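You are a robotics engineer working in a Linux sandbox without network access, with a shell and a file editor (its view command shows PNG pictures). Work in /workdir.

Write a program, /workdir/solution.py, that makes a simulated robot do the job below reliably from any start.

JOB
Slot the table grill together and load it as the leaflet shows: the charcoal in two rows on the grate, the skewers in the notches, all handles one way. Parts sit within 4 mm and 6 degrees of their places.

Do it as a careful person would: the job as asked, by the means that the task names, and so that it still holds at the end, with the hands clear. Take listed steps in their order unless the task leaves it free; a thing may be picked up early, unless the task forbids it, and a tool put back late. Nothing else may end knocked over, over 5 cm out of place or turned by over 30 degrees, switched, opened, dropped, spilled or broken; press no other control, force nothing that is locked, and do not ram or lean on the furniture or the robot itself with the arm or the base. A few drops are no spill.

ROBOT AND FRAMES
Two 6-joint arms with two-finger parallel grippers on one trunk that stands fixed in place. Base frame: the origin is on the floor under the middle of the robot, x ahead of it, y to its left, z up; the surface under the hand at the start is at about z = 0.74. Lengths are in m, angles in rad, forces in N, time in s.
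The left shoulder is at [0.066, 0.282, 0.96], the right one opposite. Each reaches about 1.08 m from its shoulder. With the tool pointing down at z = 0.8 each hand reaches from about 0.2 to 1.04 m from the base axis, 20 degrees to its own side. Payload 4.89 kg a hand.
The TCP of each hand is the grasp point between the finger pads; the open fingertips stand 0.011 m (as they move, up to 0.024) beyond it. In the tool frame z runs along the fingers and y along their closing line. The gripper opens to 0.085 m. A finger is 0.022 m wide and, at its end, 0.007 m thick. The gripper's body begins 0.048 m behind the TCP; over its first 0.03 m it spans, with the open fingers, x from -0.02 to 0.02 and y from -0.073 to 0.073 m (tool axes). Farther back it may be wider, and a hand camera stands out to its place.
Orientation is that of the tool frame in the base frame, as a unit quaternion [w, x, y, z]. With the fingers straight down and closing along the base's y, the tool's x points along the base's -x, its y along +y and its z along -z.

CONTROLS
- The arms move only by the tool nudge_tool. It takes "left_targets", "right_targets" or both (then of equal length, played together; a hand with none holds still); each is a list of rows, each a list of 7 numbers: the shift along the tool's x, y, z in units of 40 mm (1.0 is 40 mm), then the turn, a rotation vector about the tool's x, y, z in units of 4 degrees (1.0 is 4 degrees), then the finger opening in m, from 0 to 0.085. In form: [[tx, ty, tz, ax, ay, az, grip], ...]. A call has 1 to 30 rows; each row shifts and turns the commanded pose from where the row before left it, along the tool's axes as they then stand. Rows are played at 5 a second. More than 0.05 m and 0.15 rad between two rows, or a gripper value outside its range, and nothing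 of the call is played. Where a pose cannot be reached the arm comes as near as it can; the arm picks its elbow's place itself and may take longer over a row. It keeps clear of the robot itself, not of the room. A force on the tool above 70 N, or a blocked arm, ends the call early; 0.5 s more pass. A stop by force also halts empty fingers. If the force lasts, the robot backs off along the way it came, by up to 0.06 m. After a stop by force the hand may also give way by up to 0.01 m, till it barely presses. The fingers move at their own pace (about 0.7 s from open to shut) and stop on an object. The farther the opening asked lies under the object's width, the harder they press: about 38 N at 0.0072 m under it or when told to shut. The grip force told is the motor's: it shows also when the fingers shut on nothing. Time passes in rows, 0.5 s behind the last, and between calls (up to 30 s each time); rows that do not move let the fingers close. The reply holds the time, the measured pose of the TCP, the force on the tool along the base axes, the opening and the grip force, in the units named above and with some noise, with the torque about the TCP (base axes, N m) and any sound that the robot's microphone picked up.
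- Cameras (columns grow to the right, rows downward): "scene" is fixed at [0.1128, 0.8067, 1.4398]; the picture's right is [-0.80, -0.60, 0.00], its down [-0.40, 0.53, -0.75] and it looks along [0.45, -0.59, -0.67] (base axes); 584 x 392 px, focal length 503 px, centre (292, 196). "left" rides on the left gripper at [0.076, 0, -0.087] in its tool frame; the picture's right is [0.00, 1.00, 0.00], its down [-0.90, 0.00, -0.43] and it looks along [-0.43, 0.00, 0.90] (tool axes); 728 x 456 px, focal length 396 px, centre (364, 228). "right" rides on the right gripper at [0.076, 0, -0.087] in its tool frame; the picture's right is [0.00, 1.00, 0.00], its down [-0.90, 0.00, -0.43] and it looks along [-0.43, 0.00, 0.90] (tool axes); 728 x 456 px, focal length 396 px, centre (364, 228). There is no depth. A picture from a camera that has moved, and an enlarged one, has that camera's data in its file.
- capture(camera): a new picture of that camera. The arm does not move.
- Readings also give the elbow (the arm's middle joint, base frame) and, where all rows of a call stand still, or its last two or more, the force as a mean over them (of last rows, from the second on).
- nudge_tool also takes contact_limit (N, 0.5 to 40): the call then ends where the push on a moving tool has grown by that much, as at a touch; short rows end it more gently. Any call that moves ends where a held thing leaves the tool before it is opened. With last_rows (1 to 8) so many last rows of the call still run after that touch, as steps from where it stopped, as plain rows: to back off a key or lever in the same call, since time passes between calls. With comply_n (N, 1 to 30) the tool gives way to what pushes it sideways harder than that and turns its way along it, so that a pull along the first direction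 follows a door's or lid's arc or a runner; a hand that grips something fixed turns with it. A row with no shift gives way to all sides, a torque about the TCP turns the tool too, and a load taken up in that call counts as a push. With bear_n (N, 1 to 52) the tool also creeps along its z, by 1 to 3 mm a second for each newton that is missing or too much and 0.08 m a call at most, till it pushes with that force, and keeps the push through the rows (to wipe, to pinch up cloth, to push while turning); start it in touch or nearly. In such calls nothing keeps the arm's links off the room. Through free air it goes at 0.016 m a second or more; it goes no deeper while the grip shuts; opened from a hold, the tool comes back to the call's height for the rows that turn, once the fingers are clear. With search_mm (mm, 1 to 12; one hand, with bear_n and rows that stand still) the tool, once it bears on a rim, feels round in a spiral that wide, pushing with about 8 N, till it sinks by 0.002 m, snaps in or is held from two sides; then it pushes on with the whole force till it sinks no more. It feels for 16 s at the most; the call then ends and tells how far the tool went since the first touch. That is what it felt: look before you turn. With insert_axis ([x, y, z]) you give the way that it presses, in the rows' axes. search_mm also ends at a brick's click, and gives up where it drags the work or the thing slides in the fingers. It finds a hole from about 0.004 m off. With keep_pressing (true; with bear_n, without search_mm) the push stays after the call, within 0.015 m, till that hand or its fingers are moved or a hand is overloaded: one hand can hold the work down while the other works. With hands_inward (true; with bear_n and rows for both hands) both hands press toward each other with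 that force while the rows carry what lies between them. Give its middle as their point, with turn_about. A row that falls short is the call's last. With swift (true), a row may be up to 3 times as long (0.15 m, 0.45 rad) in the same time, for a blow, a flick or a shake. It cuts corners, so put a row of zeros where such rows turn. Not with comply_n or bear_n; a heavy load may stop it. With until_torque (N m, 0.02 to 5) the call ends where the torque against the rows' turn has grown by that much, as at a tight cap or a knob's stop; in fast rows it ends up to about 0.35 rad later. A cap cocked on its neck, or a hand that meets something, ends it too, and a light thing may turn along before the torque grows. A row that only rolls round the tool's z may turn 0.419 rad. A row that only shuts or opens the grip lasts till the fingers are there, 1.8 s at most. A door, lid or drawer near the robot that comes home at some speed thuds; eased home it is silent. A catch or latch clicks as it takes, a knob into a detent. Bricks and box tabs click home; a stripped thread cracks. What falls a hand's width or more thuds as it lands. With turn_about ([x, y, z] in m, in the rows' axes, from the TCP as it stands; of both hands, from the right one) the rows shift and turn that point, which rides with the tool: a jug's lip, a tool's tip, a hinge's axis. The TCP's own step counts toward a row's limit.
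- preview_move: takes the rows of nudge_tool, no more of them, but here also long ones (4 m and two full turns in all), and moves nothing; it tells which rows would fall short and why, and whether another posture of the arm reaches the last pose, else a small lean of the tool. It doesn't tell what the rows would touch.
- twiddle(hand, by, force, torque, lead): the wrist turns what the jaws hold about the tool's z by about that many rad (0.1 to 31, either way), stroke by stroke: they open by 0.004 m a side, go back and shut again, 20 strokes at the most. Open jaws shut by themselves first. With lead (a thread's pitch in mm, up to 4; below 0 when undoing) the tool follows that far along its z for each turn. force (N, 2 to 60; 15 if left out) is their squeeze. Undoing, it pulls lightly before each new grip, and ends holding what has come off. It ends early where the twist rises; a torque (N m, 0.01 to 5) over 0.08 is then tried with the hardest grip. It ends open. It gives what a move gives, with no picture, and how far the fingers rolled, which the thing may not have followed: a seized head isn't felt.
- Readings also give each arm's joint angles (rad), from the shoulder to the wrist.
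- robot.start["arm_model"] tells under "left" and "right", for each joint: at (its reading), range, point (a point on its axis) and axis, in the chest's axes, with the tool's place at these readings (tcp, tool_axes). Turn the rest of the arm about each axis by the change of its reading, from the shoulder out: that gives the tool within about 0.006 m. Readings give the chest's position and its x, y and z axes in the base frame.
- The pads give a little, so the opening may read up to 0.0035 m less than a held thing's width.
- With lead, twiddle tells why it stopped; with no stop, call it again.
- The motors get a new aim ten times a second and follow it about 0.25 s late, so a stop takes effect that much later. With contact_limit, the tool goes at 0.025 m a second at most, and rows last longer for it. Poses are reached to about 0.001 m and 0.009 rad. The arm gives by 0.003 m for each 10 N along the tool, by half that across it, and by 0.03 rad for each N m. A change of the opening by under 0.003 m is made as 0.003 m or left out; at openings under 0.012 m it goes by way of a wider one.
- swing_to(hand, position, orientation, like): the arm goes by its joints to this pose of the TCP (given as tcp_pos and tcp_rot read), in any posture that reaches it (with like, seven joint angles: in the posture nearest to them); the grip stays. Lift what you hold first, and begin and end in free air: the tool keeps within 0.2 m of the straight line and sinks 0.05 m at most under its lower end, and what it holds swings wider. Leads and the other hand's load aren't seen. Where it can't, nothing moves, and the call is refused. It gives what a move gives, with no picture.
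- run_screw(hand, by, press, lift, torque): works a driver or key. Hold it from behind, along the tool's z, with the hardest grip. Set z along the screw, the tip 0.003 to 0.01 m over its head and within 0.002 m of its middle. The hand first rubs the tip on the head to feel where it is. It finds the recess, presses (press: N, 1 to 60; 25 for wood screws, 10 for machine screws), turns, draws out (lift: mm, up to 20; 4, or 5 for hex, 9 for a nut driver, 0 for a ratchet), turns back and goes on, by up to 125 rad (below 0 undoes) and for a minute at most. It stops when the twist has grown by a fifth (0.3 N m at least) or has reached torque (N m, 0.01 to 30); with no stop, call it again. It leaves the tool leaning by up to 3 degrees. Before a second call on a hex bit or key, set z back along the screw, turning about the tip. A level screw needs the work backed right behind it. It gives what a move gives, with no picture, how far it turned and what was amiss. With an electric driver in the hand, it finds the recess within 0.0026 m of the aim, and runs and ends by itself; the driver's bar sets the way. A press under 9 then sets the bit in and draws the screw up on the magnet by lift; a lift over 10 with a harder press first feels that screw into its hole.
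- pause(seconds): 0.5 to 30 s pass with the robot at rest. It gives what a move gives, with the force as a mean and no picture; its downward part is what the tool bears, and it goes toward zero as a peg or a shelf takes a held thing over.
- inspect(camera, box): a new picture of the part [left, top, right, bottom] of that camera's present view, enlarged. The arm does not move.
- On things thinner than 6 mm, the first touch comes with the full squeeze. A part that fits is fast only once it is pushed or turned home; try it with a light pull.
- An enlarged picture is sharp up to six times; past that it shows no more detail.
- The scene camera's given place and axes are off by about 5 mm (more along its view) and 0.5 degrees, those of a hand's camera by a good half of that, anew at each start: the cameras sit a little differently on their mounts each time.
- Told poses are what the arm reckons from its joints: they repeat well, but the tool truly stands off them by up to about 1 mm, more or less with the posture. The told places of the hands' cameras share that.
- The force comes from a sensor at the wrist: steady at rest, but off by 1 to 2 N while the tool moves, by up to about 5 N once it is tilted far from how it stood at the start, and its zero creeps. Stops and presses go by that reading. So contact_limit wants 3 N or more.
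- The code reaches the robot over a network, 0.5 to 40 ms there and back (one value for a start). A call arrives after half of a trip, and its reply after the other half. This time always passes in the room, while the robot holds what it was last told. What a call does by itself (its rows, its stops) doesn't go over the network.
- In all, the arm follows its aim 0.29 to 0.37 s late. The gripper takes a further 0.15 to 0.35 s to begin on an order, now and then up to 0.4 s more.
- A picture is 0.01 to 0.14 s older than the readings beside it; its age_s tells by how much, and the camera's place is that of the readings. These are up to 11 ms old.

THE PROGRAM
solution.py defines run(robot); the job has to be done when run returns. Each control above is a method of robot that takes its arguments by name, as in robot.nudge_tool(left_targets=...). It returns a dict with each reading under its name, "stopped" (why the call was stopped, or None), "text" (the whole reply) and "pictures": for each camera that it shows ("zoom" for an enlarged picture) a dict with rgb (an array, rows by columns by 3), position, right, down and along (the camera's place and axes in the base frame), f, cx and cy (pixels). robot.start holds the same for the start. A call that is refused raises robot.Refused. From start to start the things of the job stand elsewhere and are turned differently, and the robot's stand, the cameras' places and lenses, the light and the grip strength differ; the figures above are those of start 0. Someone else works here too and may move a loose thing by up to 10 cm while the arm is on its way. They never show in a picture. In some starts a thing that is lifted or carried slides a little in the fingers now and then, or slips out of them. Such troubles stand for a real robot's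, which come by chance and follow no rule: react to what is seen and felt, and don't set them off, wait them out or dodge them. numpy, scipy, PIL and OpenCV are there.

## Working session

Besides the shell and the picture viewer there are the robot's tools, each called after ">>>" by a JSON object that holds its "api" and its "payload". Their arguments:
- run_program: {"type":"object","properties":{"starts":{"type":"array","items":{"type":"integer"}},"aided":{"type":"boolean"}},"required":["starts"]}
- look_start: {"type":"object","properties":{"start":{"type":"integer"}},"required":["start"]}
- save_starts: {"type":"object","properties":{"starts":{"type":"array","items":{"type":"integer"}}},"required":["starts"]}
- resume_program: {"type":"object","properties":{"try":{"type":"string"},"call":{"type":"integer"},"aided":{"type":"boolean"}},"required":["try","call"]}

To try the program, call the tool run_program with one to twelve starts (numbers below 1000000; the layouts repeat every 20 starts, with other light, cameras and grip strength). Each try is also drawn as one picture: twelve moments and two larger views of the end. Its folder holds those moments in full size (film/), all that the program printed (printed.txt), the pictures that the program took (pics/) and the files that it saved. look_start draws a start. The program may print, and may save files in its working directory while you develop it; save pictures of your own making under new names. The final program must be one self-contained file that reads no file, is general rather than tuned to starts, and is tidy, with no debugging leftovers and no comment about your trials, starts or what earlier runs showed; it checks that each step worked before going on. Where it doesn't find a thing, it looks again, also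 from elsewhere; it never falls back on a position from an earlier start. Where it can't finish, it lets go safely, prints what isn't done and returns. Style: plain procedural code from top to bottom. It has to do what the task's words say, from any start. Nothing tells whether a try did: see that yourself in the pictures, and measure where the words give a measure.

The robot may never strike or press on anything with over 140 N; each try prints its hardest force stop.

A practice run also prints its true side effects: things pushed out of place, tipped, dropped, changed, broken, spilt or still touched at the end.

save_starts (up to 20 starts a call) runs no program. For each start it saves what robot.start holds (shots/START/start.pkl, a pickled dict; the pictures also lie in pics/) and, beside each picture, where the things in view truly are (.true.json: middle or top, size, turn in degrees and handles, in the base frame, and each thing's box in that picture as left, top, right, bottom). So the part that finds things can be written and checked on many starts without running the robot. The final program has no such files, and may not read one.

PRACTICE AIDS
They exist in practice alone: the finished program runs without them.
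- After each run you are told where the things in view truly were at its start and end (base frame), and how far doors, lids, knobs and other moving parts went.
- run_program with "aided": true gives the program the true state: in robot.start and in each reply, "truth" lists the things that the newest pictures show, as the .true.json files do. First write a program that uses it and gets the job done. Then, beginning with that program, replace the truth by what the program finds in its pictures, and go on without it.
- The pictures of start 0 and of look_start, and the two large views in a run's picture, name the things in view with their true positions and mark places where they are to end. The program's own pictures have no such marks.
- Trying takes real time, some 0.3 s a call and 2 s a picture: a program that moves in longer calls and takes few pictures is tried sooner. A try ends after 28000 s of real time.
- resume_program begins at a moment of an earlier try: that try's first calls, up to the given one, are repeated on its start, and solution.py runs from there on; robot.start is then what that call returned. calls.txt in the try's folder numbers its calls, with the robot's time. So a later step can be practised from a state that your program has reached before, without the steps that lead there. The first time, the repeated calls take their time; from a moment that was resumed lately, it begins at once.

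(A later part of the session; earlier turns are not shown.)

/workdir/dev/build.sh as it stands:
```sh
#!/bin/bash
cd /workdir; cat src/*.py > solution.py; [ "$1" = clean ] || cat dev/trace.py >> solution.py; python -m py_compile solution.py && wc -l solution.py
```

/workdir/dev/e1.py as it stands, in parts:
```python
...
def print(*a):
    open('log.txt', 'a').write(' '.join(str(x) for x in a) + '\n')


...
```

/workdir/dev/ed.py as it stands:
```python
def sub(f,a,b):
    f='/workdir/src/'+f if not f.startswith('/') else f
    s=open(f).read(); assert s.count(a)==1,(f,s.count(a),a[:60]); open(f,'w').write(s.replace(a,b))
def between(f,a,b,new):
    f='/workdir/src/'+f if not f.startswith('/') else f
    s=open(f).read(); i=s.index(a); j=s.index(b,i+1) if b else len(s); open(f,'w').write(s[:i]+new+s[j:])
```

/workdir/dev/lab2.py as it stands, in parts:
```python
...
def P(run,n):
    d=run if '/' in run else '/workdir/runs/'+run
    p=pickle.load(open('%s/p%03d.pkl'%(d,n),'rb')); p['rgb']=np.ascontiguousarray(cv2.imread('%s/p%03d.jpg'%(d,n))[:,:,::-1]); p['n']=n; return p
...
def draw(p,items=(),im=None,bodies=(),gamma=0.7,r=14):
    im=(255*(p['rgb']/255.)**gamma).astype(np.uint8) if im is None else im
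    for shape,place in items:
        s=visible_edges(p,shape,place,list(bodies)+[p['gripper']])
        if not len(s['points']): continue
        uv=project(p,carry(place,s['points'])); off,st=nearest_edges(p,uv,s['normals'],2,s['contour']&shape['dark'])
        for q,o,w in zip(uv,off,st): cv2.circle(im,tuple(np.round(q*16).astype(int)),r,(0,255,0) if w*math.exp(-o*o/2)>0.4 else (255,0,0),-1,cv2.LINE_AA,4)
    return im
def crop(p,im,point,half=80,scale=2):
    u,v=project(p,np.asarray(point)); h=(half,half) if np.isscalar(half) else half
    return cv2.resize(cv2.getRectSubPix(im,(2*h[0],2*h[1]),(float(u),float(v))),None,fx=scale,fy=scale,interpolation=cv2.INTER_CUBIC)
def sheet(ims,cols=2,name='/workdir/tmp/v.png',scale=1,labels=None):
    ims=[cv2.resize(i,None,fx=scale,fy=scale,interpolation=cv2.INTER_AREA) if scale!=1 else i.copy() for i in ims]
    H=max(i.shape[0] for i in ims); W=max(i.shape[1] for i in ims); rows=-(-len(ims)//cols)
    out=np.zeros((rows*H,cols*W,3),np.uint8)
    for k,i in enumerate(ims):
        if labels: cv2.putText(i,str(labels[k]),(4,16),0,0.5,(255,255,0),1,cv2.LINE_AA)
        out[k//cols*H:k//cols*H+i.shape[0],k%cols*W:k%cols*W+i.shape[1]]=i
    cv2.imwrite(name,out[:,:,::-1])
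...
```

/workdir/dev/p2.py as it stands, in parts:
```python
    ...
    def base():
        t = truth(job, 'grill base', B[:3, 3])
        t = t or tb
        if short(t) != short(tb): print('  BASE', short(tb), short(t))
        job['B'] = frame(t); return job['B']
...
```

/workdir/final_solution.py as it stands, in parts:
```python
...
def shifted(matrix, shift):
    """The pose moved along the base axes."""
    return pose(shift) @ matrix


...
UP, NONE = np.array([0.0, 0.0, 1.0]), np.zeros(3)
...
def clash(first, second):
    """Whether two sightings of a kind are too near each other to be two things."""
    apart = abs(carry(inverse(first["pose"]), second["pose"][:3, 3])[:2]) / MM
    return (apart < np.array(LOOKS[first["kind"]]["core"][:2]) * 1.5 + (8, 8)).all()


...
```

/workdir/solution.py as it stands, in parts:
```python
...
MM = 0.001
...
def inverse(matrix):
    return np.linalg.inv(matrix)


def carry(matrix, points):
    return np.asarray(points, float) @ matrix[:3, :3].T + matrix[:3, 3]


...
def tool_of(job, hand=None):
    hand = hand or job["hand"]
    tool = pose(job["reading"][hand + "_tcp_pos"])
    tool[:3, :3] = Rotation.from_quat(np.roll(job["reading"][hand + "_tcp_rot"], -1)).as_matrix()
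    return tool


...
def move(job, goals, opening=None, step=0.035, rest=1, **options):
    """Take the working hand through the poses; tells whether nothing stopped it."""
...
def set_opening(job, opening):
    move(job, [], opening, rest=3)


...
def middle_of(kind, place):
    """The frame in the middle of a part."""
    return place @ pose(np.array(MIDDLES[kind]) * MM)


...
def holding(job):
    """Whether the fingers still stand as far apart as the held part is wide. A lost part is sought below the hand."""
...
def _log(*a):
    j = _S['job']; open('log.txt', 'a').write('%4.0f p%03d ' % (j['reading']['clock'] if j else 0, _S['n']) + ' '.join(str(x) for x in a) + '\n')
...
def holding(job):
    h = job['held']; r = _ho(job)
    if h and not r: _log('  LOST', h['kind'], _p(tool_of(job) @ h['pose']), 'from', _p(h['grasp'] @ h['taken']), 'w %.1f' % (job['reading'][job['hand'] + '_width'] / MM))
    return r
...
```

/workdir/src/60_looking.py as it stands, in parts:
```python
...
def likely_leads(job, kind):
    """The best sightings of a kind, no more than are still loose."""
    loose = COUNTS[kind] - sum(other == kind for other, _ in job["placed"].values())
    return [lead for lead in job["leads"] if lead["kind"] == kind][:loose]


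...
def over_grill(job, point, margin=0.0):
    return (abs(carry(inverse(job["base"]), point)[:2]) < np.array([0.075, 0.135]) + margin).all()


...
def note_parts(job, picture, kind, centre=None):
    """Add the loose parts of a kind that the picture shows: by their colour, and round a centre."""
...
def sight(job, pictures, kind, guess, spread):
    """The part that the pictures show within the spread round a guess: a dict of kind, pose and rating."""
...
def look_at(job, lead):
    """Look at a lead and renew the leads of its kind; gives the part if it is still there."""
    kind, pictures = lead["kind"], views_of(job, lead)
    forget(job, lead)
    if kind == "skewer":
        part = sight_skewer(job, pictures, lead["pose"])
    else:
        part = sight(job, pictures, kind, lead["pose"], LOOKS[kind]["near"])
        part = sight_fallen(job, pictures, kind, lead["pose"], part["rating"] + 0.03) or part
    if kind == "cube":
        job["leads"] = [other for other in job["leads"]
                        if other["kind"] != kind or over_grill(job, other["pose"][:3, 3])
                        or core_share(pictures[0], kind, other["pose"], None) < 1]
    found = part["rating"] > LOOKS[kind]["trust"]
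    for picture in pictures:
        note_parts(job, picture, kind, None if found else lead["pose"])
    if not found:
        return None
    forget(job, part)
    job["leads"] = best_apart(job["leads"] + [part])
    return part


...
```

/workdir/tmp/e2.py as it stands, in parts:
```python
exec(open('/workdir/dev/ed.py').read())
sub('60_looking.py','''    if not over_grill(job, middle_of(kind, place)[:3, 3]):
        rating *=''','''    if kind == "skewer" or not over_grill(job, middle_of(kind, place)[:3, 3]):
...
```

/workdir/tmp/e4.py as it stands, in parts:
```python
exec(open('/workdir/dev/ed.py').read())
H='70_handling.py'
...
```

```bash
cd /workdir && python - <<'E'
exec(open('dev/ed.py').read())
sub('60_looking.py','''        note_parts(job, picture, kind, None if found else lead["pose"])
    if not found:
''','''        note_parts(job, picture, kind, None if found else lead["pose"])
    if kind == "cube" and not found and not over_grill(job, part["pose"][:3, 3]):
        # A dropped cube may rest on the tray's rim, where its outline is faint against the dark base.
        part = sight(job, pictures, kind, shifted(part["pose"], 0.007 * UP), (5, 5, 5, 0, 0, 5))
        found = part["rating"] > 0.63 and not any(clash(other, part) for other in likely_leads(job, kind))
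    if not found:
''')
E
cat dev/inject6.py; cat dev/trace.py | head -80; sed -n 1,60p runs/036_start492/calls.txt | cut -c1-150 | head -5; wc -l runs/036_start492/calls.txt
```

```text
# ---- DEV: some cubes and skewers are dropped at the top of the lift, a little aside
_pk6, _cnt = pick, collections.Counter()
def pick(job, part, place):
    r = _pk6(job, part, place); k = part['kind']
    if r and k in ('cube', 'skewer'):
        _cnt[k] += 1
        if _cnt[k] in ((1, 4) if k == 'skewer' else (1,)):
            g = np.random.default_rng(int(job['reading']['clock'] * 10))
            d = np.array([g.uniform(-15, 15), -g.uniform(10, 40), -g.uniform(20, 110)])
            move(job, [shifted(tool_of(job), d * MM)]); set_opening(job, 0.05); _log('  INJECT', k, d); holding(job)
            return False
    return r


# ================================================================ DEV TRACE (not part of the final program)
import pickle, time, traceback
MIDDLES["base"] = (0, 0, 13)
np.set_printoptions(precision=1, suppress=True, linewidth=200)
_S = dict(n=0, truth=[], job=None, t0=time.process_time())
_NAMES = {'base': 'grill base', 'end plate': 'green end plate', 'ash pan': 'ash pan', 'grate': 'fire grate', 'cube': 'charcoal cube', 'side plate': 'notched side plate', 'skewer': 'beef skewer'}
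def _log(*a):
    j = _S['job']; open('log.txt', 'a').write('%4.0f p%03d ' % (j['reading']['clock'] if j else 0, _S['n']) + ' '.join(str(x) for x in a) + '\n')
def _p(X): return '[%.0f %.0f %.1f y%.1f t%.1f]' % (*X[:3, 3] / MM, yaw_of(X) / DEG, math.acos(min(1, abs(X[2, 2]))) / DEG)
def _err(kind, X):
    c = middle_of(kind, X)[:3, 3]; T = [t for t in _S['truth'] if t['name'] == _NAMES[kind]]
    if not T: return ''
    t = min(T, key=lambda t: np.linalg.norm(c - t['centre']))
    if np.linalg.norm(c - t['centre']) > 0.02: return 'err ?'
    return 'err %s ty%.1f tt%d' % ((c - t['centre']) / MM, wrap(yaw_of(X) / DEG - t['yaw'], 90), t['tilt'])
class _Robot:
    def __init__(s, r): s.r = r; s.start = r.start; s.Refused = r.Refused
    def capture(s, **k):
        x = s.r.capture(**k); _S['truth'] = x.get('truth', []); _S['n'] += 1; return x
    def inspect(s, **k):
        x = s.r.inspect(**k); _S['truth'] = x.get('truth', []); _S['n'] += 1; return x
    def nudge_tool(s, **k):
        x = s.r.nudge_tool(**k); h = 'left' if 'left_targets' in k else 'right'
        extra = [l for l in x['text'].split('\n') if not l.startswith(('left', 'right', 'clock', 'chest', 'stopped'))]
        if x['stopped']: _log('      stop:', x['stopped'][11:60], np.array(x[h + '_tcp_pos']) / MM, np.array(x[h + '_force']), 'lim', k.get('contact_limit'))
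        if extra: _log('      TEXT', str(extra)[:200])
        return x
def _wrap(name, after):
    f = globals()[name]
    def g(*a, **k):
        r = f(*a, **k)
        try: after(r, *a, **k)
        except Exception: _log('traceerr', traceback.format_exc()[-200:])
        return r
    globals()[name] = g
def _pic(p, job):
    _S['job'] = job
    cv2.imwrite('p%03d.jpg' % _S['n'], p['rgb'][:, :, ::-1], [cv2.IMWRITE_JPEG_QUALITY, 97, cv2.IMWRITE_JPEG_SAMPLING_FACTOR, cv2.IMWRITE_JPEG_SAMPLING_FACTOR_444])
    st = {k: ([{a: b for a, b in l.items() if a != 'pictures'} for l in v] if k == 'leads' else v) for k, v in job.items() if k != 'robot'}
    st['reading'] = {k: v for k, v in job['reading'].items() if k not in ('pictures', 'text', 'truth', 'arm_model')}
    pickle.dump(dict({k: v for k, v in p.items() if k != 'rgb'}, truth=_S['truth'], job=st, by=[f.name for f in traceback.extract_stack() if f.name not in ('g', '_pic')][-4:]), open('p%03d.pkl' % _S['n'], 'wb'))
_wrap('take_picture', _pic)
_wrap('calibrate', lambda r, job, hand: _log('calibrate', hand, r, job['mount'][hand][:3, 3] / MM, _p(job['base']), _err('base', job['base'])))
_wrap('note_survey', lambda r, job, p, kinds: _log('leads', {k: [round(float(l['rating']), 2) for l in job['leads'] if l['kind'] == k] for k in kinds}))
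_wrap('look_at', lambda r, job, lead: _log('  look', job['hand'], lead['kind'], *(('%.2f' % r['rating'], _p(r['pose']), _err(r['kind'], r['pose'])) if r else ('MISSING', _p(lead['pose'])))))
_wrap('search', lambda r, job, kind, th: _log('  SEARCH', kind, th, [(_p(l['pose']), round(float(l['rating']), 2)) for l in job['leads'] if l['kind'] == kind]))
_wrap('travel', lambda r, job, goal, *a: r or _log('    TRAVEL FAILED', _p(goal), _p(tool_of(job))))
_wrap('lay_back', lambda r, job: _log('  LAID BACK'))
_ch = choose_hold
def choose_hold(*a): _S['way'] = w = _ch(*a); return w
def _pick(r, job, part, place):
    w = _S['way']; h = job['held']
    _log('  pick', 'ok' if r else 'FAILED', job['hand'], 'cost %.1f' % w['cost'], _p(w['start'] @ w['hold']), 'hold', _p(w['hold']), 'open %.0f' % (w['opening'] / MM), 'w %.1f' % (job['reading'][job['hand'] + '_width'] / MM), _err(part['kind'], h['grasp'] @ h['pose']) if h else '')
_wrap('pick', _pick)
def _mh(r, job, p):
    h = job['held']; d = h['pose'] @ inverse(h['taken']); d = pose((0, 0, -0.012)) @ d @ pose((0, 0, 0.012))
    _log('    hold', d[:3, 3] / MM, turn_of(d) / DEG, _err(h['kind'], tool_of(job) @ h['pose']))
_wrap('measure_hold', _mh)
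_tb = track_base
def track_base(job, *a):
    b = job['base']; _tb(job, *a); d = inverse(b) @ job['base']
    if (job['base'] is b and not a[2:] == (0.005,)) or np.linalg.norm(d[:3, 3]) > 0.001: _log('    base', 'NOT SEEN' if job['base'] is b else _p(d), _err('base', job['base']))
_lg = let_go
def let_go(job, o):
    h = job['held']
    if h: _log('    release at', _p(inverse(job['base']) @ tool_of(job) @ h['pose']), np.array(job['reading'][job['hand'] + '_force']))
    _lg(job, o)
_sg = sight_on_grill
def sight_on_grill(job, pictures, kind, place):
    r = _sg(job, pictures, kind, place); _S['m'].append((r, kind, place)); return r
_cs = check_step
def check_step(job, number, allowed):
    _S['m'] = []; before = set(job['placed']); _cs(job, number, allowed)
    for k, (r, kind, place) in enumerate(_S['m']):
        n = next(i for i, s in enumerate(STEPS) if s[1] is place); ok = n in job['placed']
        if k and (ok or (not r and n not in before)): continue
        tag = ('seated' if ok else 'NOT SEATED') if not k else 'AUDIT %d' % n
        if not r: _log(tag, kind, 'nothing there'); continue
1 3.5 s nudge_tool
2 4.7 s nudge_tool
3 7.2 s nudge_tool
4 7.2 s capture
5 9.0 s nudge_tool
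431 runs/036_start492/calls.txt
```

```bash
cd /workdir && python - <<'E'
exec(open('/workdir/dev/lab2.py').read())
p=P('036_start492',100)
print(carry(inverse(p['job']['base']),np.array([0.52,-0.059,0.762]))/MM)
E
cat > dev/inject7.py <<'E'

# ---- DEV: two cubes are dropped from a little height near the base's front edge
_pk7, _cnt = pick, collections.Counter()
def pick(job, part, place):
    r = _pk7(job, part, place); k = part['kind']
    if r and k == 'cube':
        _cnt[k] += 1
        if _cnt[k] in (1, 5):
            g = np.random.default_rng(int(job['reading']['clock'] * 10))
            to = carry(job['base'], np.array([-g.uniform(74, 84), g.uniform(-70, 70), 26]) * MM)
            here = middle_of(k, tool_of(job) @ job['held']['pose'])[:3, 3]
            d = to - here
            move(job, [shifted(tool_of(job), d * (1, 1, 0))])
            move(job, [shifted(tool_of(job), (0, 0, d[2]))], step=0.01, contact_limit=5)
            set_opening(job, 0.036); _log('  INJECT', k, to / MM); holding(job)
            move(job, [shifted(tool_of(job), (0, 0, 0.08))], step=0.01)
            return False
    return r
E
dev/build.sh && cat dev/inject7.py >> solution.py && python -m py_compile solution.py && mkdir -p snap/037 && cp src/*.py snap/037/ && ls snap | tail -3
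```

```text
[-88.6 -28.6  22. ]
1410 solution.py
033
035
037
```

>>> {"api": "run_program", "payload": {"starts": [492,480,481,483], "aided": true}}

```text
start 492: the program ran to its end; ended at 714 s after 401 calls; force stops 0; side effects: none; picture: runs/037_start492/film.png
truly, at the start (base frame, m): grill base middle [0.608, -0.032, 0.753], turned -91.0 degrees; green end plate middle [0.644, 0.277, 0.794], turned -93.0 degrees; notched side plate middle [0.712, 0.273, 0.789], turned -93.0 degrees; green end plate middle [0.61, 0.279, 0.794], turned -93.0 degrees; notched side plate middle [0.678, 0.275, 0.789], turned -93.0 degrees; ash pan middle [0.543, 0.282, 0.758], turned -93.0 degrees; fire grate middle [0.44, 0.288, 0.771], turned -93.0 degrees; charcoal cube middle [0.723, 0.066, 0.752], turned -134.0 degrees; charcoal cube middle [0.432, 0.019, 0.756], turned -86.0 degrees; charcoal cube middle [0.433, -0.037, 0.756], turned -90.0 degrees; charcoal cube middle [0.488, -0.089, 0.756], turned 115.0 degrees; charcoal cube middle [0.418, -0.147, 0.752], turned -98.0 degrees; charcoal cube middle [0.482, 0.02, 0.756], turned -91.0 degrees; charcoal cube middle [0.483, -0.036, 0.756], turned -84.0 degrees; charcoal cube middle [0.718, -0.066, 0.752], turned 154.0 degrees; beef skewer middle [0.565, -0.215, 0.76], turned -90.0 degrees
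truly, at the end (base frame, m): grill base middle [0.608, -0.032, 0.753], turned -91.0 degrees; green end plate middle [0.606, -0.144, 0.793], turned 179.0 degrees; notched side plate middle [0.712, 0.273, 0.789], turned -93.0 degrees; green end plate middle [0.609, 0.08, 0.793], turned 179.0 degrees; notched side plate middle [0.678, 0.275, 0.789], turned -93.0 degrees; ash pan middle [0.608, -0.032, 0.76], turned 89.0 degrees; fire grate middle [0.608, -0.031, 0.777], turned -91.0 degrees; charcoal cube middle [0.59, -0.052, 0.788], turned -90.0 degrees; charcoal cube middle [0.626, -0.097, 0.788], turned -1.0 degrees; charcoal cube middle [0.523, -0.029, 0.758], turned -90.0 degrees; charcoal cube middle [0.591, 0.035, 0.788], turned 89.0 degrees; charcoal cube middle [0.59, -0.095, 0.788], turned -91.0 degrees; charcoal cube middle [0.627, 0.033, 0.788], turned 1.0 degrees; charcoal cube middle [0.626, -0.009, 0.788], turned 179.0 degrees; charcoal cube middle [0.625, -0.053, 0.788], turned 179.0 degrees; beef skewer middle [0.565, -0.215, 0.76], turned -90.0 degrees
Stopped: no loose cube is to be seen. Not in place: 1 x cube, 2 x side plate, 6 x skewer

start 480: the program ran to its end; ended at 579 s after 305 calls; force stops 0; side effects: none; picture: runs/037_start480/film.png
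truly, at the start (base frame, m): grill base middle [0.601, 0.127, 0.753], turned -87.0 degrees; green end plate middle [0.64, 0.44, 0.794], turned -91.0 degrees; notched side plate middle [0.708, 0.439, 0.789], turned -91.0 degrees; green end plate middle [0.606, 0.441, 0.794], turned -91.0 degrees; notched side plate middle [0.674, 0.439, 0.789], turned -91.0 degrees; ash pan middle [0.539, 0.442, 0.758], turned -91.0 degrees; fire grate middle [0.436, 0.444, 0.771], turned -91.0 degrees; charcoal cube middle [0.451, 0.267, 0.752], turned -69.0 degrees; charcoal cube middle [0.424, 0.158, 0.756], turned -88.0 degrees; charcoal cube middle [0.424, 0.102, 0.756], turned -92.0 degrees; charcoal cube middle [0.382, -0.124, 0.752], turned 117.0 degrees; charcoal cube middle [0.373, 0.215, 0.752], turned -129.0 degrees; charcoal cube middle [0.474, 0.158, 0.756], turned -93.0 degrees; charcoal cube middle [0.474, 0.102, 0.756], turned -86.0 degrees; charcoal cube middle [0.371, 0.047, 0.752], turned 161.0 degrees; beef skewer middle [0.588, -0.063, 0.76], turned -93.0 degrees
truly, at the end (base frame, m): grill base middle [0.601, 0.127, 0.753], turned -87.0 degrees; green end plate middle [0.594, 0.239, 0.793], turned -177.0 degrees; notched side plate middle [0.708, 0.439, 0.789], turned -91.0 degrees; green end plate middle [0.605, 0.015, 0.793], turned -177.0 degrees; notched side plate middle [0.674, 0.439, 0.789], turned -91.0 degrees; ash pan middle [0.6, 0.127, 0.76], turned 93.0 degrees; fire grate middle [0.601, 0.127, 0.777], turned 93.0 degrees; charcoal cube middle [0.451, 0.267, 0.752], turned -69.0 degrees; charcoal cube middle [0.619, 0.106, 0.788], turned -87.0 degrees; charcoal cube middle [0.616, 0.191, 0.788], turned -177.0 degrees; charcoal cube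 middle [0.382, -0.124, 0.752], turned 117.0 degrees; charcoal cube middle [0.373, 0.215, 0.752], turned -129.0 degrees; charcoal cube middle [0.622, 0.063, 0.788], turned -178.0 degrees; charcoal cube middle [0.61, 0.15, 0.788], turned -87.0 degrees; charcoal cube middle [0.371, 0.047, 0.752], turned 161.0 degrees; beef skewer middle [0.588, -0.063, 0.76], turned -93.0 degrees
Stopped: the cube does not get into its place. Not in place: 5 x cube, 2 x side plate, 6 x skewer

start 481: the program ran to its end; ended at 979 s after 545 calls; force stops 0; side effects: none; picture: runs/037_start481/film.png
truly, at the start (base frame, m): grill base middle [0.609, -0.013, 0.753], turned -92.0 degrees; green end plate middle [0.648, 0.285, 0.794], turned -90.0 degrees; notched side plate middle [0.716, 0.285, 0.789], turned -90.0 degrees; green end plate middle [0.614, 0.285, 0.794], turned -90.0 degrees; notched side plate middle [0.682, 0.285, 0.789], turned -90.0 degrees; ash pan middle [0.547, 0.285, 0.758], turned -90.0 degrees; fire grate middle [0.444, 0.285, 0.771], turned -90.0 degrees; charcoal cube middle [0.373, -0.024, 0.752], turned -37.0 degrees; charcoal cube middle [0.424, 0.008, 0.756], turned -88.0 degrees; charcoal cube middle [0.424, -0.048, 0.756], turned -92.0 degrees; charcoal cube middle [0.389, -0.232, 0.752], turned 149.0 degrees; charcoal cube middle [0.422, 0.08, 0.756], turned -163.0 degrees; charcoal cube middle [0.474, 0.008, 0.756], turned -93.0 degrees; charcoal cube middle [0.474, -0.048, 0.756], turned -86.0 degrees; charcoal cube middle [0.474, -0.104, 0.756], turned -90.0 degrees; beef skewer middle [0.565, -0.215, 0.76], turned -90.0 degrees
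truly, at the end (base frame, m): grill base middle [0.609, -0.013, 0.753], turned -92.0 degrees; green end plate middle [0.613, 0.099, 0.792], turned 178.0 degrees; notched side plate middle [0.559, -0.011, 0.807], turned -92.0 degrees; green end plate middle [0.604, -0.125, 0.792], turned 178.0 degrees; notched side plate middle [0.659, -0.014, 0.807], turned -92.0 degrees; ash pan middle [0.609, -0.012, 0.76], turned 88.0 degrees; fire grate middle [0.609, -0.014, 0.777], turned -92.0 degrees; charcoal cube middle [0.592, -0.033, 0.788], turned -2.0 degrees; charcoal cube middle [0.626, -0.035, 0.788], turned 178.0 degrees; charcoal cube middle [0.627, 0.009, 0.788], turned -92.0 degrees; charcoal cube middle [0.592, 0.01, 0.788], turned 178.0 degrees; charcoal cube middle [0.589, -0.076, 0.788], turned 179.0 degrees; charcoal cube middle [0.629, 0.052, 0.788], turned -2.0 degrees; charcoal cube middle [0.624, -0.077, 0.788], turned 87.0 degrees; charcoal cube middle [0.594, 0.052, 0.788], turned -92.0 degrees; beef skewer middle [0.588, 0.078, 0.835], turned -92.0 degrees
The grill is put together and loaded.

start 483: the program ran to its end; ended at 1033 s after 579 calls; force stops 0; side effects: none; picture: runs/037_start483/film.png
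truly, at the start (base frame, m): grill base middle [0.611, -0.016, 0.753], turned -85.0 degrees; green end plate middle [0.645, 0.289, 0.794], turned -88.0 degrees; notched side plate middle [0.713, 0.292, 0.789], turned -88.0 degrees; green end plate middle [0.611, 0.288, 0.794], turned -88.0 degrees; notched side plate middle [0.679, 0.291, 0.789], turned -88.0 degrees; ash pan middle [0.544, 0.286, 0.758], turned -88.0 degrees; fire grate middle [0.428, 0.327, 0.771], turned 94.0 degrees; charcoal cube middle [0.439, 0.117, 0.752], turned 2.0 degrees; charcoal cube middle [0.427, 0.006, 0.756], turned -89.0 degrees; charcoal cube middle [0.426, -0.05, 0.756], turned -93.0 degrees; charcoal cube middle [0.425, -0.106, 0.756], turned -86.0 degrees; charcoal cube middle [0.478, 0.062, 0.756], turned -90.0 degrees; charcoal cube middle [0.477, 0.006, 0.756], turned -94.0 degrees; charcoal cube middle [0.476, -0.05, 0.756], turned -87.0 degrees; charcoal cube middle [0.389, -0.179, 0.752], turned 88.0 degrees; beef skewer middle [0.565, -0.215, 0.76], turned -90.0 degrees
truly, at the end (base frame, m): grill base middle [0.611, -0.016, 0.753], turned -85.0 degrees; green end plate middle [0.62, -0.128, 0.792], turned 5.0 degrees; notched side plate middle [0.561, -0.02, 0.807], turned -85.0 degrees; green end plate middle [0.602, 0.095, 0.792], turned 5.0 degrees; notched side plate middle [0.661, -0.012, 0.807], turned -85.0 degrees; ash pan middle [0.61, -0.017, 0.76], turned -85.0 degrees; fire grate middle [0.61, -0.017, 0.777], turned 95.0 degrees; charcoal cube middle [0.59, 0.005, 0.788], turned 18.0 degrees; charcoal cube middle [0.623, 0.05, 0.788], turned -175.0 degrees; charcoal cube middle [0.634, -0.078, 0.788], turned -175.0 degrees; charcoal cube middle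 [0.599, -0.081, 0.788], turned -87.0 degrees; charcoal cube middle [0.627, 0.008, 0.788], turned -86.0 degrees; charcoal cube middle [0.631, -0.036, 0.788], turned -85.0 degrees; charcoal cube middle [0.588, 0.047, 0.788], turned -85.0 degrees; charcoal cube middle [0.595, -0.039, 0.788], turned 94.0 degrees; beef skewer middle [0.593, -0.108, 0.835], turned -85.0 degrees
The grill is put together and loaded.
```

```bash
cd /workdir && for s in 480 492; do echo == $s; sed -n '/INJECT/,$p' runs/037_start$s/log.txt | cut -c1-200 | head -75; done; for s in 481 483; do echo == $s; grep -A6 INJECT runs/037_start$s/log.txt | cut -c1-180; grep -n "MISSING\|NOT SEATED\|AUDIT" runs/037_start$s/log.txt | cut -c1-150; done
```

```text
== 480
 292 p048   INJECT cube [519.1  89.6 766. ]
 292 p048   LOST cube [520 89 753.1 y87.0 t0.2] from [473 158 745.1 y86.0 t0.1] w 35.7
 299 p049   look left cube 0.67 [515 90 742.4 y88.4 t0.0] err [-0.2 -0.  -2.1] ty0.4 tt35
 311 p050   pick ok left cost 4.6 [515 90 779.4 y-1.6 t0.0] hold [0 0 37.0 y-90.0 t0.0] open 40 w 24.8 err [-5.1  0.4  2.3] ty-0.2 tt35
 315 p051     hold [-0.  0. -0.] [-0. -0.  0.] err [-0.5  4.5  2.1] ty-0.2 tt35
 317 p051       stop: row 4 (left hand): the force on the tool changed  [621.9  62.9 819.7] [-0.3  0.   0.8] lim 4
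 318 p051     release at [19 -65 42.8 y0.1 t0.0] [-0.3  0.   0.8]
 327 p053 NOT SEATED cube 0.87 [  0.7 -12.7  -0.2] [0.  0.  0.6] err [-0.6 -0.7  0.3] ty0.4 tt0
 336 p055   look left cube 0.92 [623 50 775.4 y3.1 t0.0] err [-0.2 -0.7 -0.1] ty0.1 tt0
 351 p056   pick ok left cost 6.0 [623 50 812.4 y-86.9 t0.0] hold [0 0 37.0 y-90.0 t0.0] open 40 w 24.8 err [-0.6 -0.8  0. ] ty0.2 tt0
 353 p057     hold [0. 0. 0.] [-0.  0. -0.] err [-0.8 -0.5 -0.2] ty-0.4 tt0
 356 p057     release at [18 -65 35.4 y0.0 t0.2] [ 0.3 -0.4  2.3]
 366 p059 seated cube 0.90 [-0.1 -0.1 -0. ] [ 0.   0.  -0.3] err [-0.7 -0.2  0.5] ty-0.5 tt0
 371 p060   look left cube 0.97 [424 102 743.7 y87.8 t0.0] err [-0.4 -0.4  0.2] ty-0.2 tt0
 382 p061   pick ok left cost 4.6 [424 102 780.7 y-2.2 t0.0] hold [0 0 37.0 y-90.0 t0.0] open 40 w 24.8 err [-0.6 -0.4  0.3] ty0.2 tt0
 387 p062     hold [-0. -0.  0.] [-0.  0.  0.] err [-0.7 -0.6 -0.1] ty0.1 tt0
 390 p062     release at [18 64 36.1 y-0.2 t0.2] [0.3 0.4 0.6]
 399 p064 seated cube 0.91 [-0.  -0.7 -0. ] [0.  0.  0.1] err [-0.8 -0.1  0.5] ty-0.2 tt0
 402 p065   look left cube 0.95 [474 101 742.4 y-86.0 t0.0] err [-0.2 -0.5 -1.1] ty0.0 tt0
 413 p066   pick ok left cost 0.1 [474 101 779.4 y4.0 t0.0] hold [-0 0 37.0 y-0.0 t0.0] open 40 w 24.8 err [-0.8 -0.8  1.1] ty-0.1 tt0
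 424 p066   INJECT cube [525.8  69.9 766. ]
 424 p066   LOST cube [525 71 754.0 y3.9 t0.5] from [473 101 744.6 y3.9 t0.1] w 35.7
 428 p067   look left cube 0.70 [515 72 749.3 y4.4 t0.0] err [-0.6  0.4  4.8] ty0.4 tt55
 433 p068   pick FAILED left cost 1.5 [515 72 786.3 y-85.6 t0.0] hold [-0 0 37.0 y-0.0 t0.0] open 40 w 39.9 
 437 p069   look left cube 0.96 [424 158 742.8 y2.1 t0.0] err [-0.2 -0.3 -0.7] ty0.1 tt0
 449 p070   pick ok left cost 0.1 [424 158 779.8 y2.1 t0.0] hold [-0 0 37.0 y-0.0 t0.0] open 40 w 24.8 err [-0.5 -0.6 -0.2] ty0.2 tt0
 452 p071     hold [-0.  0. -0.] [ 0. -0.  0.] err [-0.4 -0.7 -0.7] ty-0.3 tt0
 456 p071     release at [18 -21 35.3 y0.0 t0.1] [0.6 0.1 0.8]
 462 p073 seated cube 0.92 [-0.8 -0.4 -0. ] [ 0.   0.  -0.6] err [-0.6 -0.7  0.5] ty-0.9 tt0
 465 p074   look left cube 0.71 [515 72 749.8 y4.9 t0.0] err [-1.3  0.4  5.3] ty0.9 tt55
 469 p075   pick FAILED left cost 1.5 [515 72 786.8 y-85.1 t0.0] hold [-0 0 37.0 y-0.0 t0.0] open 40 w 40.3 
 474 p076   look left cube 0.71 [515 72 750.1 y4.8 t0.0] err [-1.3  0.4  5.6] ty0.8 tt55
 479 p077   pick FAILED left cost 1.5 [515 72 787.1 y-85.2 t0.0] hold [-0 0 37.0 y-0.0 t0.0] open 40 w 40.3 
 484 p078   look left cube 0.71 [515 72 750.4 y4.8 t0.0] err [-1.4  0.2  5.9] ty0.8 tt55
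 488 p079   pick FAILED left cost 1.5 [515 72 787.4 y-85.2 t0.0] hold [-0 0 37.0 y-0.0 t0.0] open 40 w 40.3 
 493 p080   look left cube 0.72 [515 72 750.7 y5.0 t0.0] err [-1.4  0.5  6.2] ty1.0 tt55
 498 p081   pick FAILED left cost 1.5 [515 72 787.7 y-85.0 t0.0] hold [-0 0 37.0 y-0.0 t0.0] open 40 w 39.9 
 502 p082   look left cube 0.72 [515 72 751.1 y4.9 t0.0] err [-1.5  0.2  6.6] ty0.9 tt55
 507 p083   pick FAILED left cost 1.5 [515 72 788.1 y-85.1 t0.0] hold [-0 0 37.0 y-0.0 t0.0] open 40 w 40.3 
 512 p084   look left cube 0.70 [514 73 751.3 y4.7 t0.0] err [-1.7  0.6  6.8] ty0.7 tt55
 517 p085   pick FAILED left cost 1.5 [514 73 788.3 y-85.3 t0.0] hold [-0 0 37.0 y-0.0 t0.0] open 40 w 39.9 
 521 p086   look left cube 0.71 [514 72 751.6 y4.9 t0.0] err [-1.8  0.4  7.1] ty0.9 tt55
 526 p087   pick FAILED left cost 1.5 [514 72 788.6 y-85.1 t0.0] hold [-0 0 37.0 y-0.0 t0.0] open 40 w 39.9 
 531 p088   look left cube 0.72 [514 72 751.9 y5.0 t0.0] err [-2.1  0.3  7.4] ty1.0 tt55
 536 p089   pick FAILED left cost 1.5 [514 72 788.9 y-85.0 t0.0] hold [-0 0 37.0 y-0.0 t0.0] open 40 w 40.3 
 540 p090   look left cube 0.70 [514 72 752.1 y5.1 t0.0] err [-2.   0.2  7.6] ty1.1 tt55
 545 p091   pick FAILED left cost 1.5 [514 72 789.1 y-84.9 t0.0] hold [-0 0 37.0 y-0.0 t0.0] open 40 w 40.9 
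 550 p092   look left cube 0.70 [514 72 752.1 y4.6 t0.0] err [-2.  -0.   7.6] ty0.6 tt55
 562 p093   pick ok left cost 1.3 [514 72 789.1 y4.6 t0.0] hold [-0 0 37.0 y-0.0 t0.0] open 40 w 25.2 err [-3.4 -0.2  4.5] ty0.7 tt55
 564 p094     hold [0.7 0.  3.3] [0. 0. 0.] err [-3.9 -0.7  0.6] ty-0.3 tt55
 564 p094     base [-1 1 0.0 y0.0 t0.0] err [-1.4  0.2  0. ] ty-0.3 tt0
 566 p094       stop: row 4 (left hand): the force on the tool changed  [617.7 150.  821.7] [0.7 0.3 1.1] lim 4
 567 p094     release at [18 22 41.8 y0.0 t0.1] [0.7 0.3 1.1]
 574 p096 NOT SEATED cube 0.91 [-7.1  1.2 -0.2] [0.  0.  0.4] err [ 0.1 -0.3  0.3] ty0.1 tt90
 579 p096 END cpu 69 mem 220
== 492
 296 p048   INJECT cube [533.5 -30.4 766. ]
 296 p048   LOST cube [534 -30 754.3 y-89.8 t0.3] from [434 -38 744.1 y-89.8 t0.2] w 36.0
 303 p049   look left cube MISSING [534 -30 742.0 y-89.8 t0.0]
 308 p050   look left cube 0.93 [433 19 742.7 y93.8 t0.0] err [ 0.9 -0.  -0.8] ty-0.2 tt0
 321 p051   pick ok left cost 4.6 [433 19 779.7 y3.8 t0.0] hold [-0 -0 37.0 y90.0 t0.0] open 40 w 24.8 err [ 0.8 -1.2 -1.1] ty-0.2 tt0
 325 p052     hold [-0. -0.  0.] [ 0. -0. -0.] err [ 0.6  0.3 -1.4] ty0.4 tt0
 329 p052     release at [18 -64 35.7 y0.1 t0.2] [0.1 0.4 1. ]
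 338 p054     base [0 1 0.0 y0.1 t0.0] err [0.8 1.6 0. ] ty0.3 tt0
 338 p054 seated cube 0.85 [ 0.  -1.3 -0. ] [ 0.   0.  -0.1] err [0.  0.8 0.5] ty0.2 tt0
 343 p055   look left cube 0.94 [483 20 742.6 y89.2 t0.0] err [ 0.9  0.4 -0.9] ty0.2 tt0
 355 p056   pick ok left cost 4.6 [483 20 779.6 y-0.8 t0.0] hold [-0 -0 37.0 y90.0 t0.0] open 40 w 25.2 err [ 0.5 -0.2  0.5] ty-0.0 tt0
 360 p057     hold [-0. -0. -0.] [0. 0. 0.] err [0.3 0.9 0.2] ty0.4 tt0
 360 p057     base [0 -2 0.0 y0.1 t0.0] err [1. 0. 0.] ty0.3 tt0
 362 p057       stop: row 6 (left hand): the force on the tool changed  [627.5  31.7 813. ] [0.5 0.3 0.9] lim 4
 364 p057     release at [18 64 36.0 y0.0 t0.2] [0.5 0.3 0.9]
 373 p059     base [-0 1 0.0 y-0.1 t0.0] err [0.7 1.  0. ] ty0.2 tt0
 373 p059 seated cube 0.84 [ 0.  -0.7 -0. ] [ 0.  0. -0.] err [0.6 1.3 0.5] ty0.2 tt0
 376 p060   look left cube 0.90 [718 -66 741.1 y-24.9 t0.0] err [0.3 0.5 1.6] ty1.1 tt0
 388 p061   pick ok left cost 0.4 [718 -66 778.1 y-24.9 t0.0] hold [-0 0 37.0 y-0.0 t0.0] open 40 w 24.8 err [0.6 0.7 0.1] ty0.9 tt0
 391 p062     hold [-0.  0.  0.] [0. 0. 0.] err [ 0.5 -0.5 -0.9] ty0.1 tt0
 394 p062     release at [18 -21 35.5 y-0.2 t0.1] [0.3 0.  0.6]
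 401 p064 seated cube 0.93 [-0.9  0.5 -0. ] [ 0.   0.  -0.4] err [0.7 0.5 0.5] ty-0.2 tt0
 404 p065   look left cube 0.94 [485 -36 741.2 y95.6 t0.0] err [ 1.9  0.3 -2.3] ty-0.4 tt0
 416 p066   pick ok left cost 0.1 [485 -36 778.2 y5.6 t0.0] hold [-0 0 37.0 y-0.0 t0.0] open 40 w 24.8 err [ 1.  -0.3  0. ] ty-0.2 tt0
 417 p066       stop: row 16 (left hand): the force on the tool changed [535.8 -25.7 809.8] [1.5 0.  2.3] lim 5
 426 p066   INJECT cube [534.3 -25.9 766. ]
 426 p066   LOST cube [535 -26 773.1 y5.8 t0.2] from [484 -36 743.5 y5.8 t0.2] w 36.0
 432 p068   look left cube 0.72 [543 -26 744.0 y2.2 t0.0] err [ -3.6   1.4 -11.5] ty2.2 tt51
 445 p069   pick ok left cost 0.1 [543 -26 781.0 y2.2 t0.0] hold [-0 0 37.0 y-0.0 t0.0] open 40 w 24.8 err [ 1.2  0.6 -2.5] ty1.0 tt51
 447 p070     hold [-0.  0.  0.] [0. 0. 0.] err [ 0.6  0.1 -2.7] ty-0.6 tt51
 449 p070       stop: row 6 (left hand): the force on the tool changed  [626.1  -9.7 816.4] [0.8 0.1 1.8] lim 4
 451 p070     release at [17 21 38.9 y-0.2 t0.2] [0.8 0.1 1.8]
 458 p072 NOT SEATED cube 0.88 [ 9.3 -0.  -0.2] [ 0.   0.  -0.1] err [0.6 0.6 0.3] ty0.1 tt90
 463 p074   look left cube 0.90 [637 -9 775.5 y-1.4 t0.0] err [0.6 0.6 0. ] ty-0.4 tt90
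 478 p075   pick ok left cost 1.6 [637 -9 812.5 y88.6 t0.0] hold [-0 0 37.0 y-0.0 t0.0] open 40 w 24.8 err [ 0.8  0.4 -0.2] ty-0.1 tt90
 482 p076     hold [-0.  0. -0.] [ 0. -0.  0.] err [ 1.  -0.2 -0.6] ty-0.2 tt91
 484 p076       stop: row 5 (left hand): the force on the tool changed  [626.5  -9.4 811.8] [0.6 1.  1.5] lim 4
 486 p076     release at [18 22 35.3 y-0.3 t0.2] [0.6 1.  1.5]
 493 p078 seated cube 0.92 [-0.8  0.7 -0. ] [0.  0.  0.3] err [ 0.4 -0.2  0.5] ty0.6 tt90
 500 p079   look left cube 0.89 [418 -147 741.6 y-7.9 t0.0] err [0.  0.  2.1] ty0.1 tt0
 513 p080   pick ok left cost 7.6 [418 -147 782.6 y-7.9 t0.0] hold [-0 0 41.0 y-0.0 t0.0] open 40 w 24.8 err [0.3 0.1 0.3] ty0.5 tt0
 516 p081     hold [-0.  0. -0.] [0. 0. 0.] err [ 0.6 -0.4  0.3] ty0.3 tt0
 520 p081     release at [-18 -65 38.0 y-0.1 t3.7] [0.5 0.8 0.6]
 527 p083 seated cube 0.82 [-0.2  0.9 -0. ] [0.  0.  1.5] err [0.  0.4 0.5] ty1.7 tt0
 532 p084   look left cube 0.86 [489 -89 741.9 y114.8 t0.0] err [ 1.1  0.3 -1.6] ty-0.2 tt0
 546 p085   pick ok left cost 7.9 [489 -89 782.9 y24.8 t0.0] hold [-0 0 41.0 y-0.0 t0.0] open 40 w 25.2 err [ 0.2  1.  -0.3] ty0.9 tt0
 549 p086     hold [-0.  0. -0.] [0. 0. 0.] err [ 1.4 -0.2 -0.8] ty0.2 tt1
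 552 p086     release at [-17 65 38.0 y-0.0 t2.9] [0.7 0.5 0.4]
 559 p088 seated cube 0.83 [-0.5  1.3 -0. ] [ 0.   0.  -1.5] err [ 0.3 -0.3  0.5] ty-1.3 tt0
 562 p089   look left cube 0.90 [723 66 740.4 y-44.1 t0.0] err [0.  0.1 0.9] ty-0.1 tt0
 575 p090   pick ok left cost 0.8 [723 66 777.4 y-44.1 t0.0] hold [-0 0 37.0 y-0.0 t0.0] open 40 w 24.8 err [0.4 0.4 0.7] ty0.2 tt0
 578 p091     hold [-0.  0.  0.] [ 0. -0.  0.] err [ 0.9 -0.5  0.4] ty-0.0 tt0
 580 p091       stop: row 5 (left hand): the force on the tool changed  [590.4 -52.2 813. ] [0.3 0.8 2.2] lim 4
 582 p091     release at [-18 -21 36.3 y0.3 t0.1] [0.3 0.8 2.2]
 589 p093 seated cube 0.83 [ 0.3  0.8 -0. ] [ 0.   0.  -0.6] err [1.  0.2 0.5] ty-1.4 tt0
 595 p096   SEARCH cube 0 []
 632 p112 leads {'cube': []}
 632 p112   SEARCH cube 1 []
 688 p128 leads {'cube': []}
 688 p128   SEARCH cube 2 []
 708 p130 NOT SEATED cube nothing there
 714 p130 END cpu 118 mem 237
== 481
 296 p048   INJECT cube [525.2  -0.8 766. ]
 296 p048   LOST cube [526 -0 753.4 y-85.9 t0.4] from [473 -47 744.8 y-85.9 t0.4] w 35.7
 303 p049   look left cube 0.69 [518 -0 741.9 y-72.2 t0.0] err [ 0.   0.8 -2.6] ty0.8 tt30
 315 p050   pick ok left cost 4.8 [518 -0 778.9 y17.8 t0.0] hold [-0 -0 37.0 y90.0 t0.0] open 40 w 24.8 err [-1.1  0.6  0.4] ty2.2 tt30
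 319 p051     hold [-0.  0.  0.] [-0. -0. -0.] err [-0.2 -1.3  0.5] ty-0.3 tt29
 321 p051       stop: row 5 (left hand): the force on the tool changed  [624.4 -77.3 817.7] [ 0.2 -0.1  0.7] lim 4
 322 p051     release at [18 -64 41.0 y-0.0 t0.5] [ 0.2 -0.1  0.7]
--
 431 p066   INJECT cube [527.6 -60.7 766. ]
 431 p066   LOST cube [528 -62 754.1 y1.9 t0.2] from [424 9 743.4 y1.9 t0.3] w 35.7
 435 p067   look left cube 0.72 [516 -63 749.7 y-1.2 t0.0] err [-0.3  0.8  5.2] ty-0.2 tt58
 447 p068   pick ok left cost 0.1 [516 -63 786.7 y-1.2 t0.0] hold [-0 0 37.0 y-0.0 t0.0] open 40 w 25.2 err [-2.8  1.3  4.7] ty0.2 tt58
 450 p069     hold [0.5 0.  3.8] [0. 0. 0.] err [-3.1  0.7  0.5] ty-0.3 tt58
 451 p069       stop: row 5 (left hand): the force on the tool changed  [627.1 -35.1 821.6] [ 0.4 -0.8  0.1] lim 4
 453 p069     release at [19 -22 41.7 y-0.1 t0.2] [ 0.4 -0.8  0.1]
33: 332 p053 NOT SEATED cube 0.94 [-0.8 10.8 -0.3] [ 0.   0.  -0.4] err [-0.5  0.5  0.2] ty-0.5 tt0
54: 459 p071 NOT SEATED cube 0.90 [-7.7 -0.  -0.1] [ 0.   0.  -1.3] err [-0.5  0.6  0.4] ty-0.4 tt90
63: 511 p080   look left cube MISSING [424 -47 742.0 y-2.3 t0.0]
== 483
 296 p048   INJECT cube [533.  -79.8 766. ]
 296 p048   LOST cube [534 -80 753.3 y92.4 t0.2] from [438 117 740.8 y92.4 t0.3] w 35.9
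 302 p049   look left cube MISSING [534 -80 742.0 y92.4 t0.0]
 307 p050   look left cube 0.95 [476 -50 743.5 y-86.5 t0.0] err [-0.1  0.3 -0. ] ty0.5 tt0
 312 p051       stop: row 11 (left hand): the force on the tool changed [476.  -49.8 785.4] [-0.3  0.2  1.1] lim 5
 316 p051   pick FAILED left cost 4.5 [476 -50 780.5 y3.5 t0.0] hold [0 0 37.0 y-90.0 t0.0] open 40 w 40.6 
 322 p052   look left cube 0.96 [426 -49 743.8 y-92.3 t0.0] err [-0.2  1.1  0.3] ty0.7 tt0
--
 447 p068   INJECT cube [536.7 -48.6 766. ]
 447 p068   LOST cube [537 -48 753.2 y-2.7 t0.1] from [389 -179 740.6 y-2.9 t0.1] w 35.9
 451 p069   look right cube 0.66 [523 -47 742.2 y-2.0 t0.0] err [ 2.9  0.4 -2.3] ty-1.0 tt63
 454 p070   pick FAILED right cost 0.1 [523 -47 779.2 y-2.0 t0.0] hold [-0 0 37.0 y-0.0 t0.0] open 40 w 39.8 
 457 p071   look right cube 0.96 [478 62 742.2 y-0.4 t0.0] err [-0.1 -0.1 -1.3] ty-0.4 tt0
 469 p072   pick ok right cost 0.1 [478 62 779.2 y-0.4 t0.0] hold [-0 0 37.0 y-0.0 t0.0] open 40 w 25.0 err [-0.7 -0.2  2.2] ty-0.1 tt0
 472 p073     hold [-0.  0.  0.] [0. 0. 0.] err [-0.6  0.3  1.4] ty-0.2 tt0
28: 302 p049   look left cube MISSING [534 -80 742.0 y92.4 t0.0]
81: 597 p094 NOT SEATED cube 0.79 [-3.   1.2 -0. ] [ 0.   0.  -0.1] err [1.5 0.1 0.5] ty0.3 tt90
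87: 633 p101   look left cube MISSING [432 409 742.2 y-85.9 t0.0]
95: 668 p109 NOT SEATED cube 0.89 [-6.2  0.5 -0.2] [0. 0. 0.] err [0.1 0.4 0.3] ty-3.1 tt90
```

```bash
cd /workdir && n=0; for f in runs/*/log.txt; do if ! grep -q INJECT $f; then n=$((n+1)); grep -H "LOST cube" $f | cut -c1-150; fi; done; echo $n runs
cat > tmp/t41.py <<'E'
exec(open('/workdir/dev/lab2.py').read())
ims=[];labels=[]
for run,ns,pt in (('037_start480',(49,50),(0.515,0.09,0.757)),('037_start480',(67,68,72,92),(0.515,0.072,0.757)),('037_start492',(49,53,68,69),(0.523,-0.029,0.758)),('037_start483',(49,69,70),(0.523,-0.06,0.757)),('037_start481',(49,50),(0.518,0,0.757))):
    for n in ns:
        p=P(run,n); ims.append(crop(p,draw(p),pt,(70,55),2)); labels.append('%s %d'%(run[-3:],n))
sheet(ims,5,labels=labels)
E
python tmp/t41.py
```

```text
runs/016_start152/log.txt: 321 p058   LOST cube [433 -37 744.0 y-0.1 t0.1] from [433 -37 743.6 y-0.1 t0.3] w 0.0
runs/016_start158/log.txt: 265 p048   LOST cube [524 114 745.7 y0.7 t0.3] from [524 114 746.2 y0.7 t0.3] w 0.0
runs/018_start207/log.txt: 506 p080   LOST cube [567 -90 742.2 y25.9 t0.2] from [567 -90 742.2 y25.9 t0.2] w 0.0
runs/022_start309/log.txt: 318 p053   LOST cube [387 -182 739.7 y-91.1 t0.3] from [387 -182 739.7 y-91.1 t0.3] w 0.0
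runs/022_start311/log.txt: 458 p076   LOST cube [742 31 788.3 y0.5 t2.8] from [629 -54 745.7 y7.5 t0.3] w 0.0
runs/030_start455/log.txt: 353 p060   LOST cube [422 58 744.0 y2.6 t0.1] from [422 58 744.0 y2.6 t0.1] w 0.0
runs/031_start436/log.txt: 536 p089   LOST cube [729 -14 905.6 y-29.1 t0.2] from [730 -15 739.8 y-29.1 t0.1] w 0.0
100 runs
```

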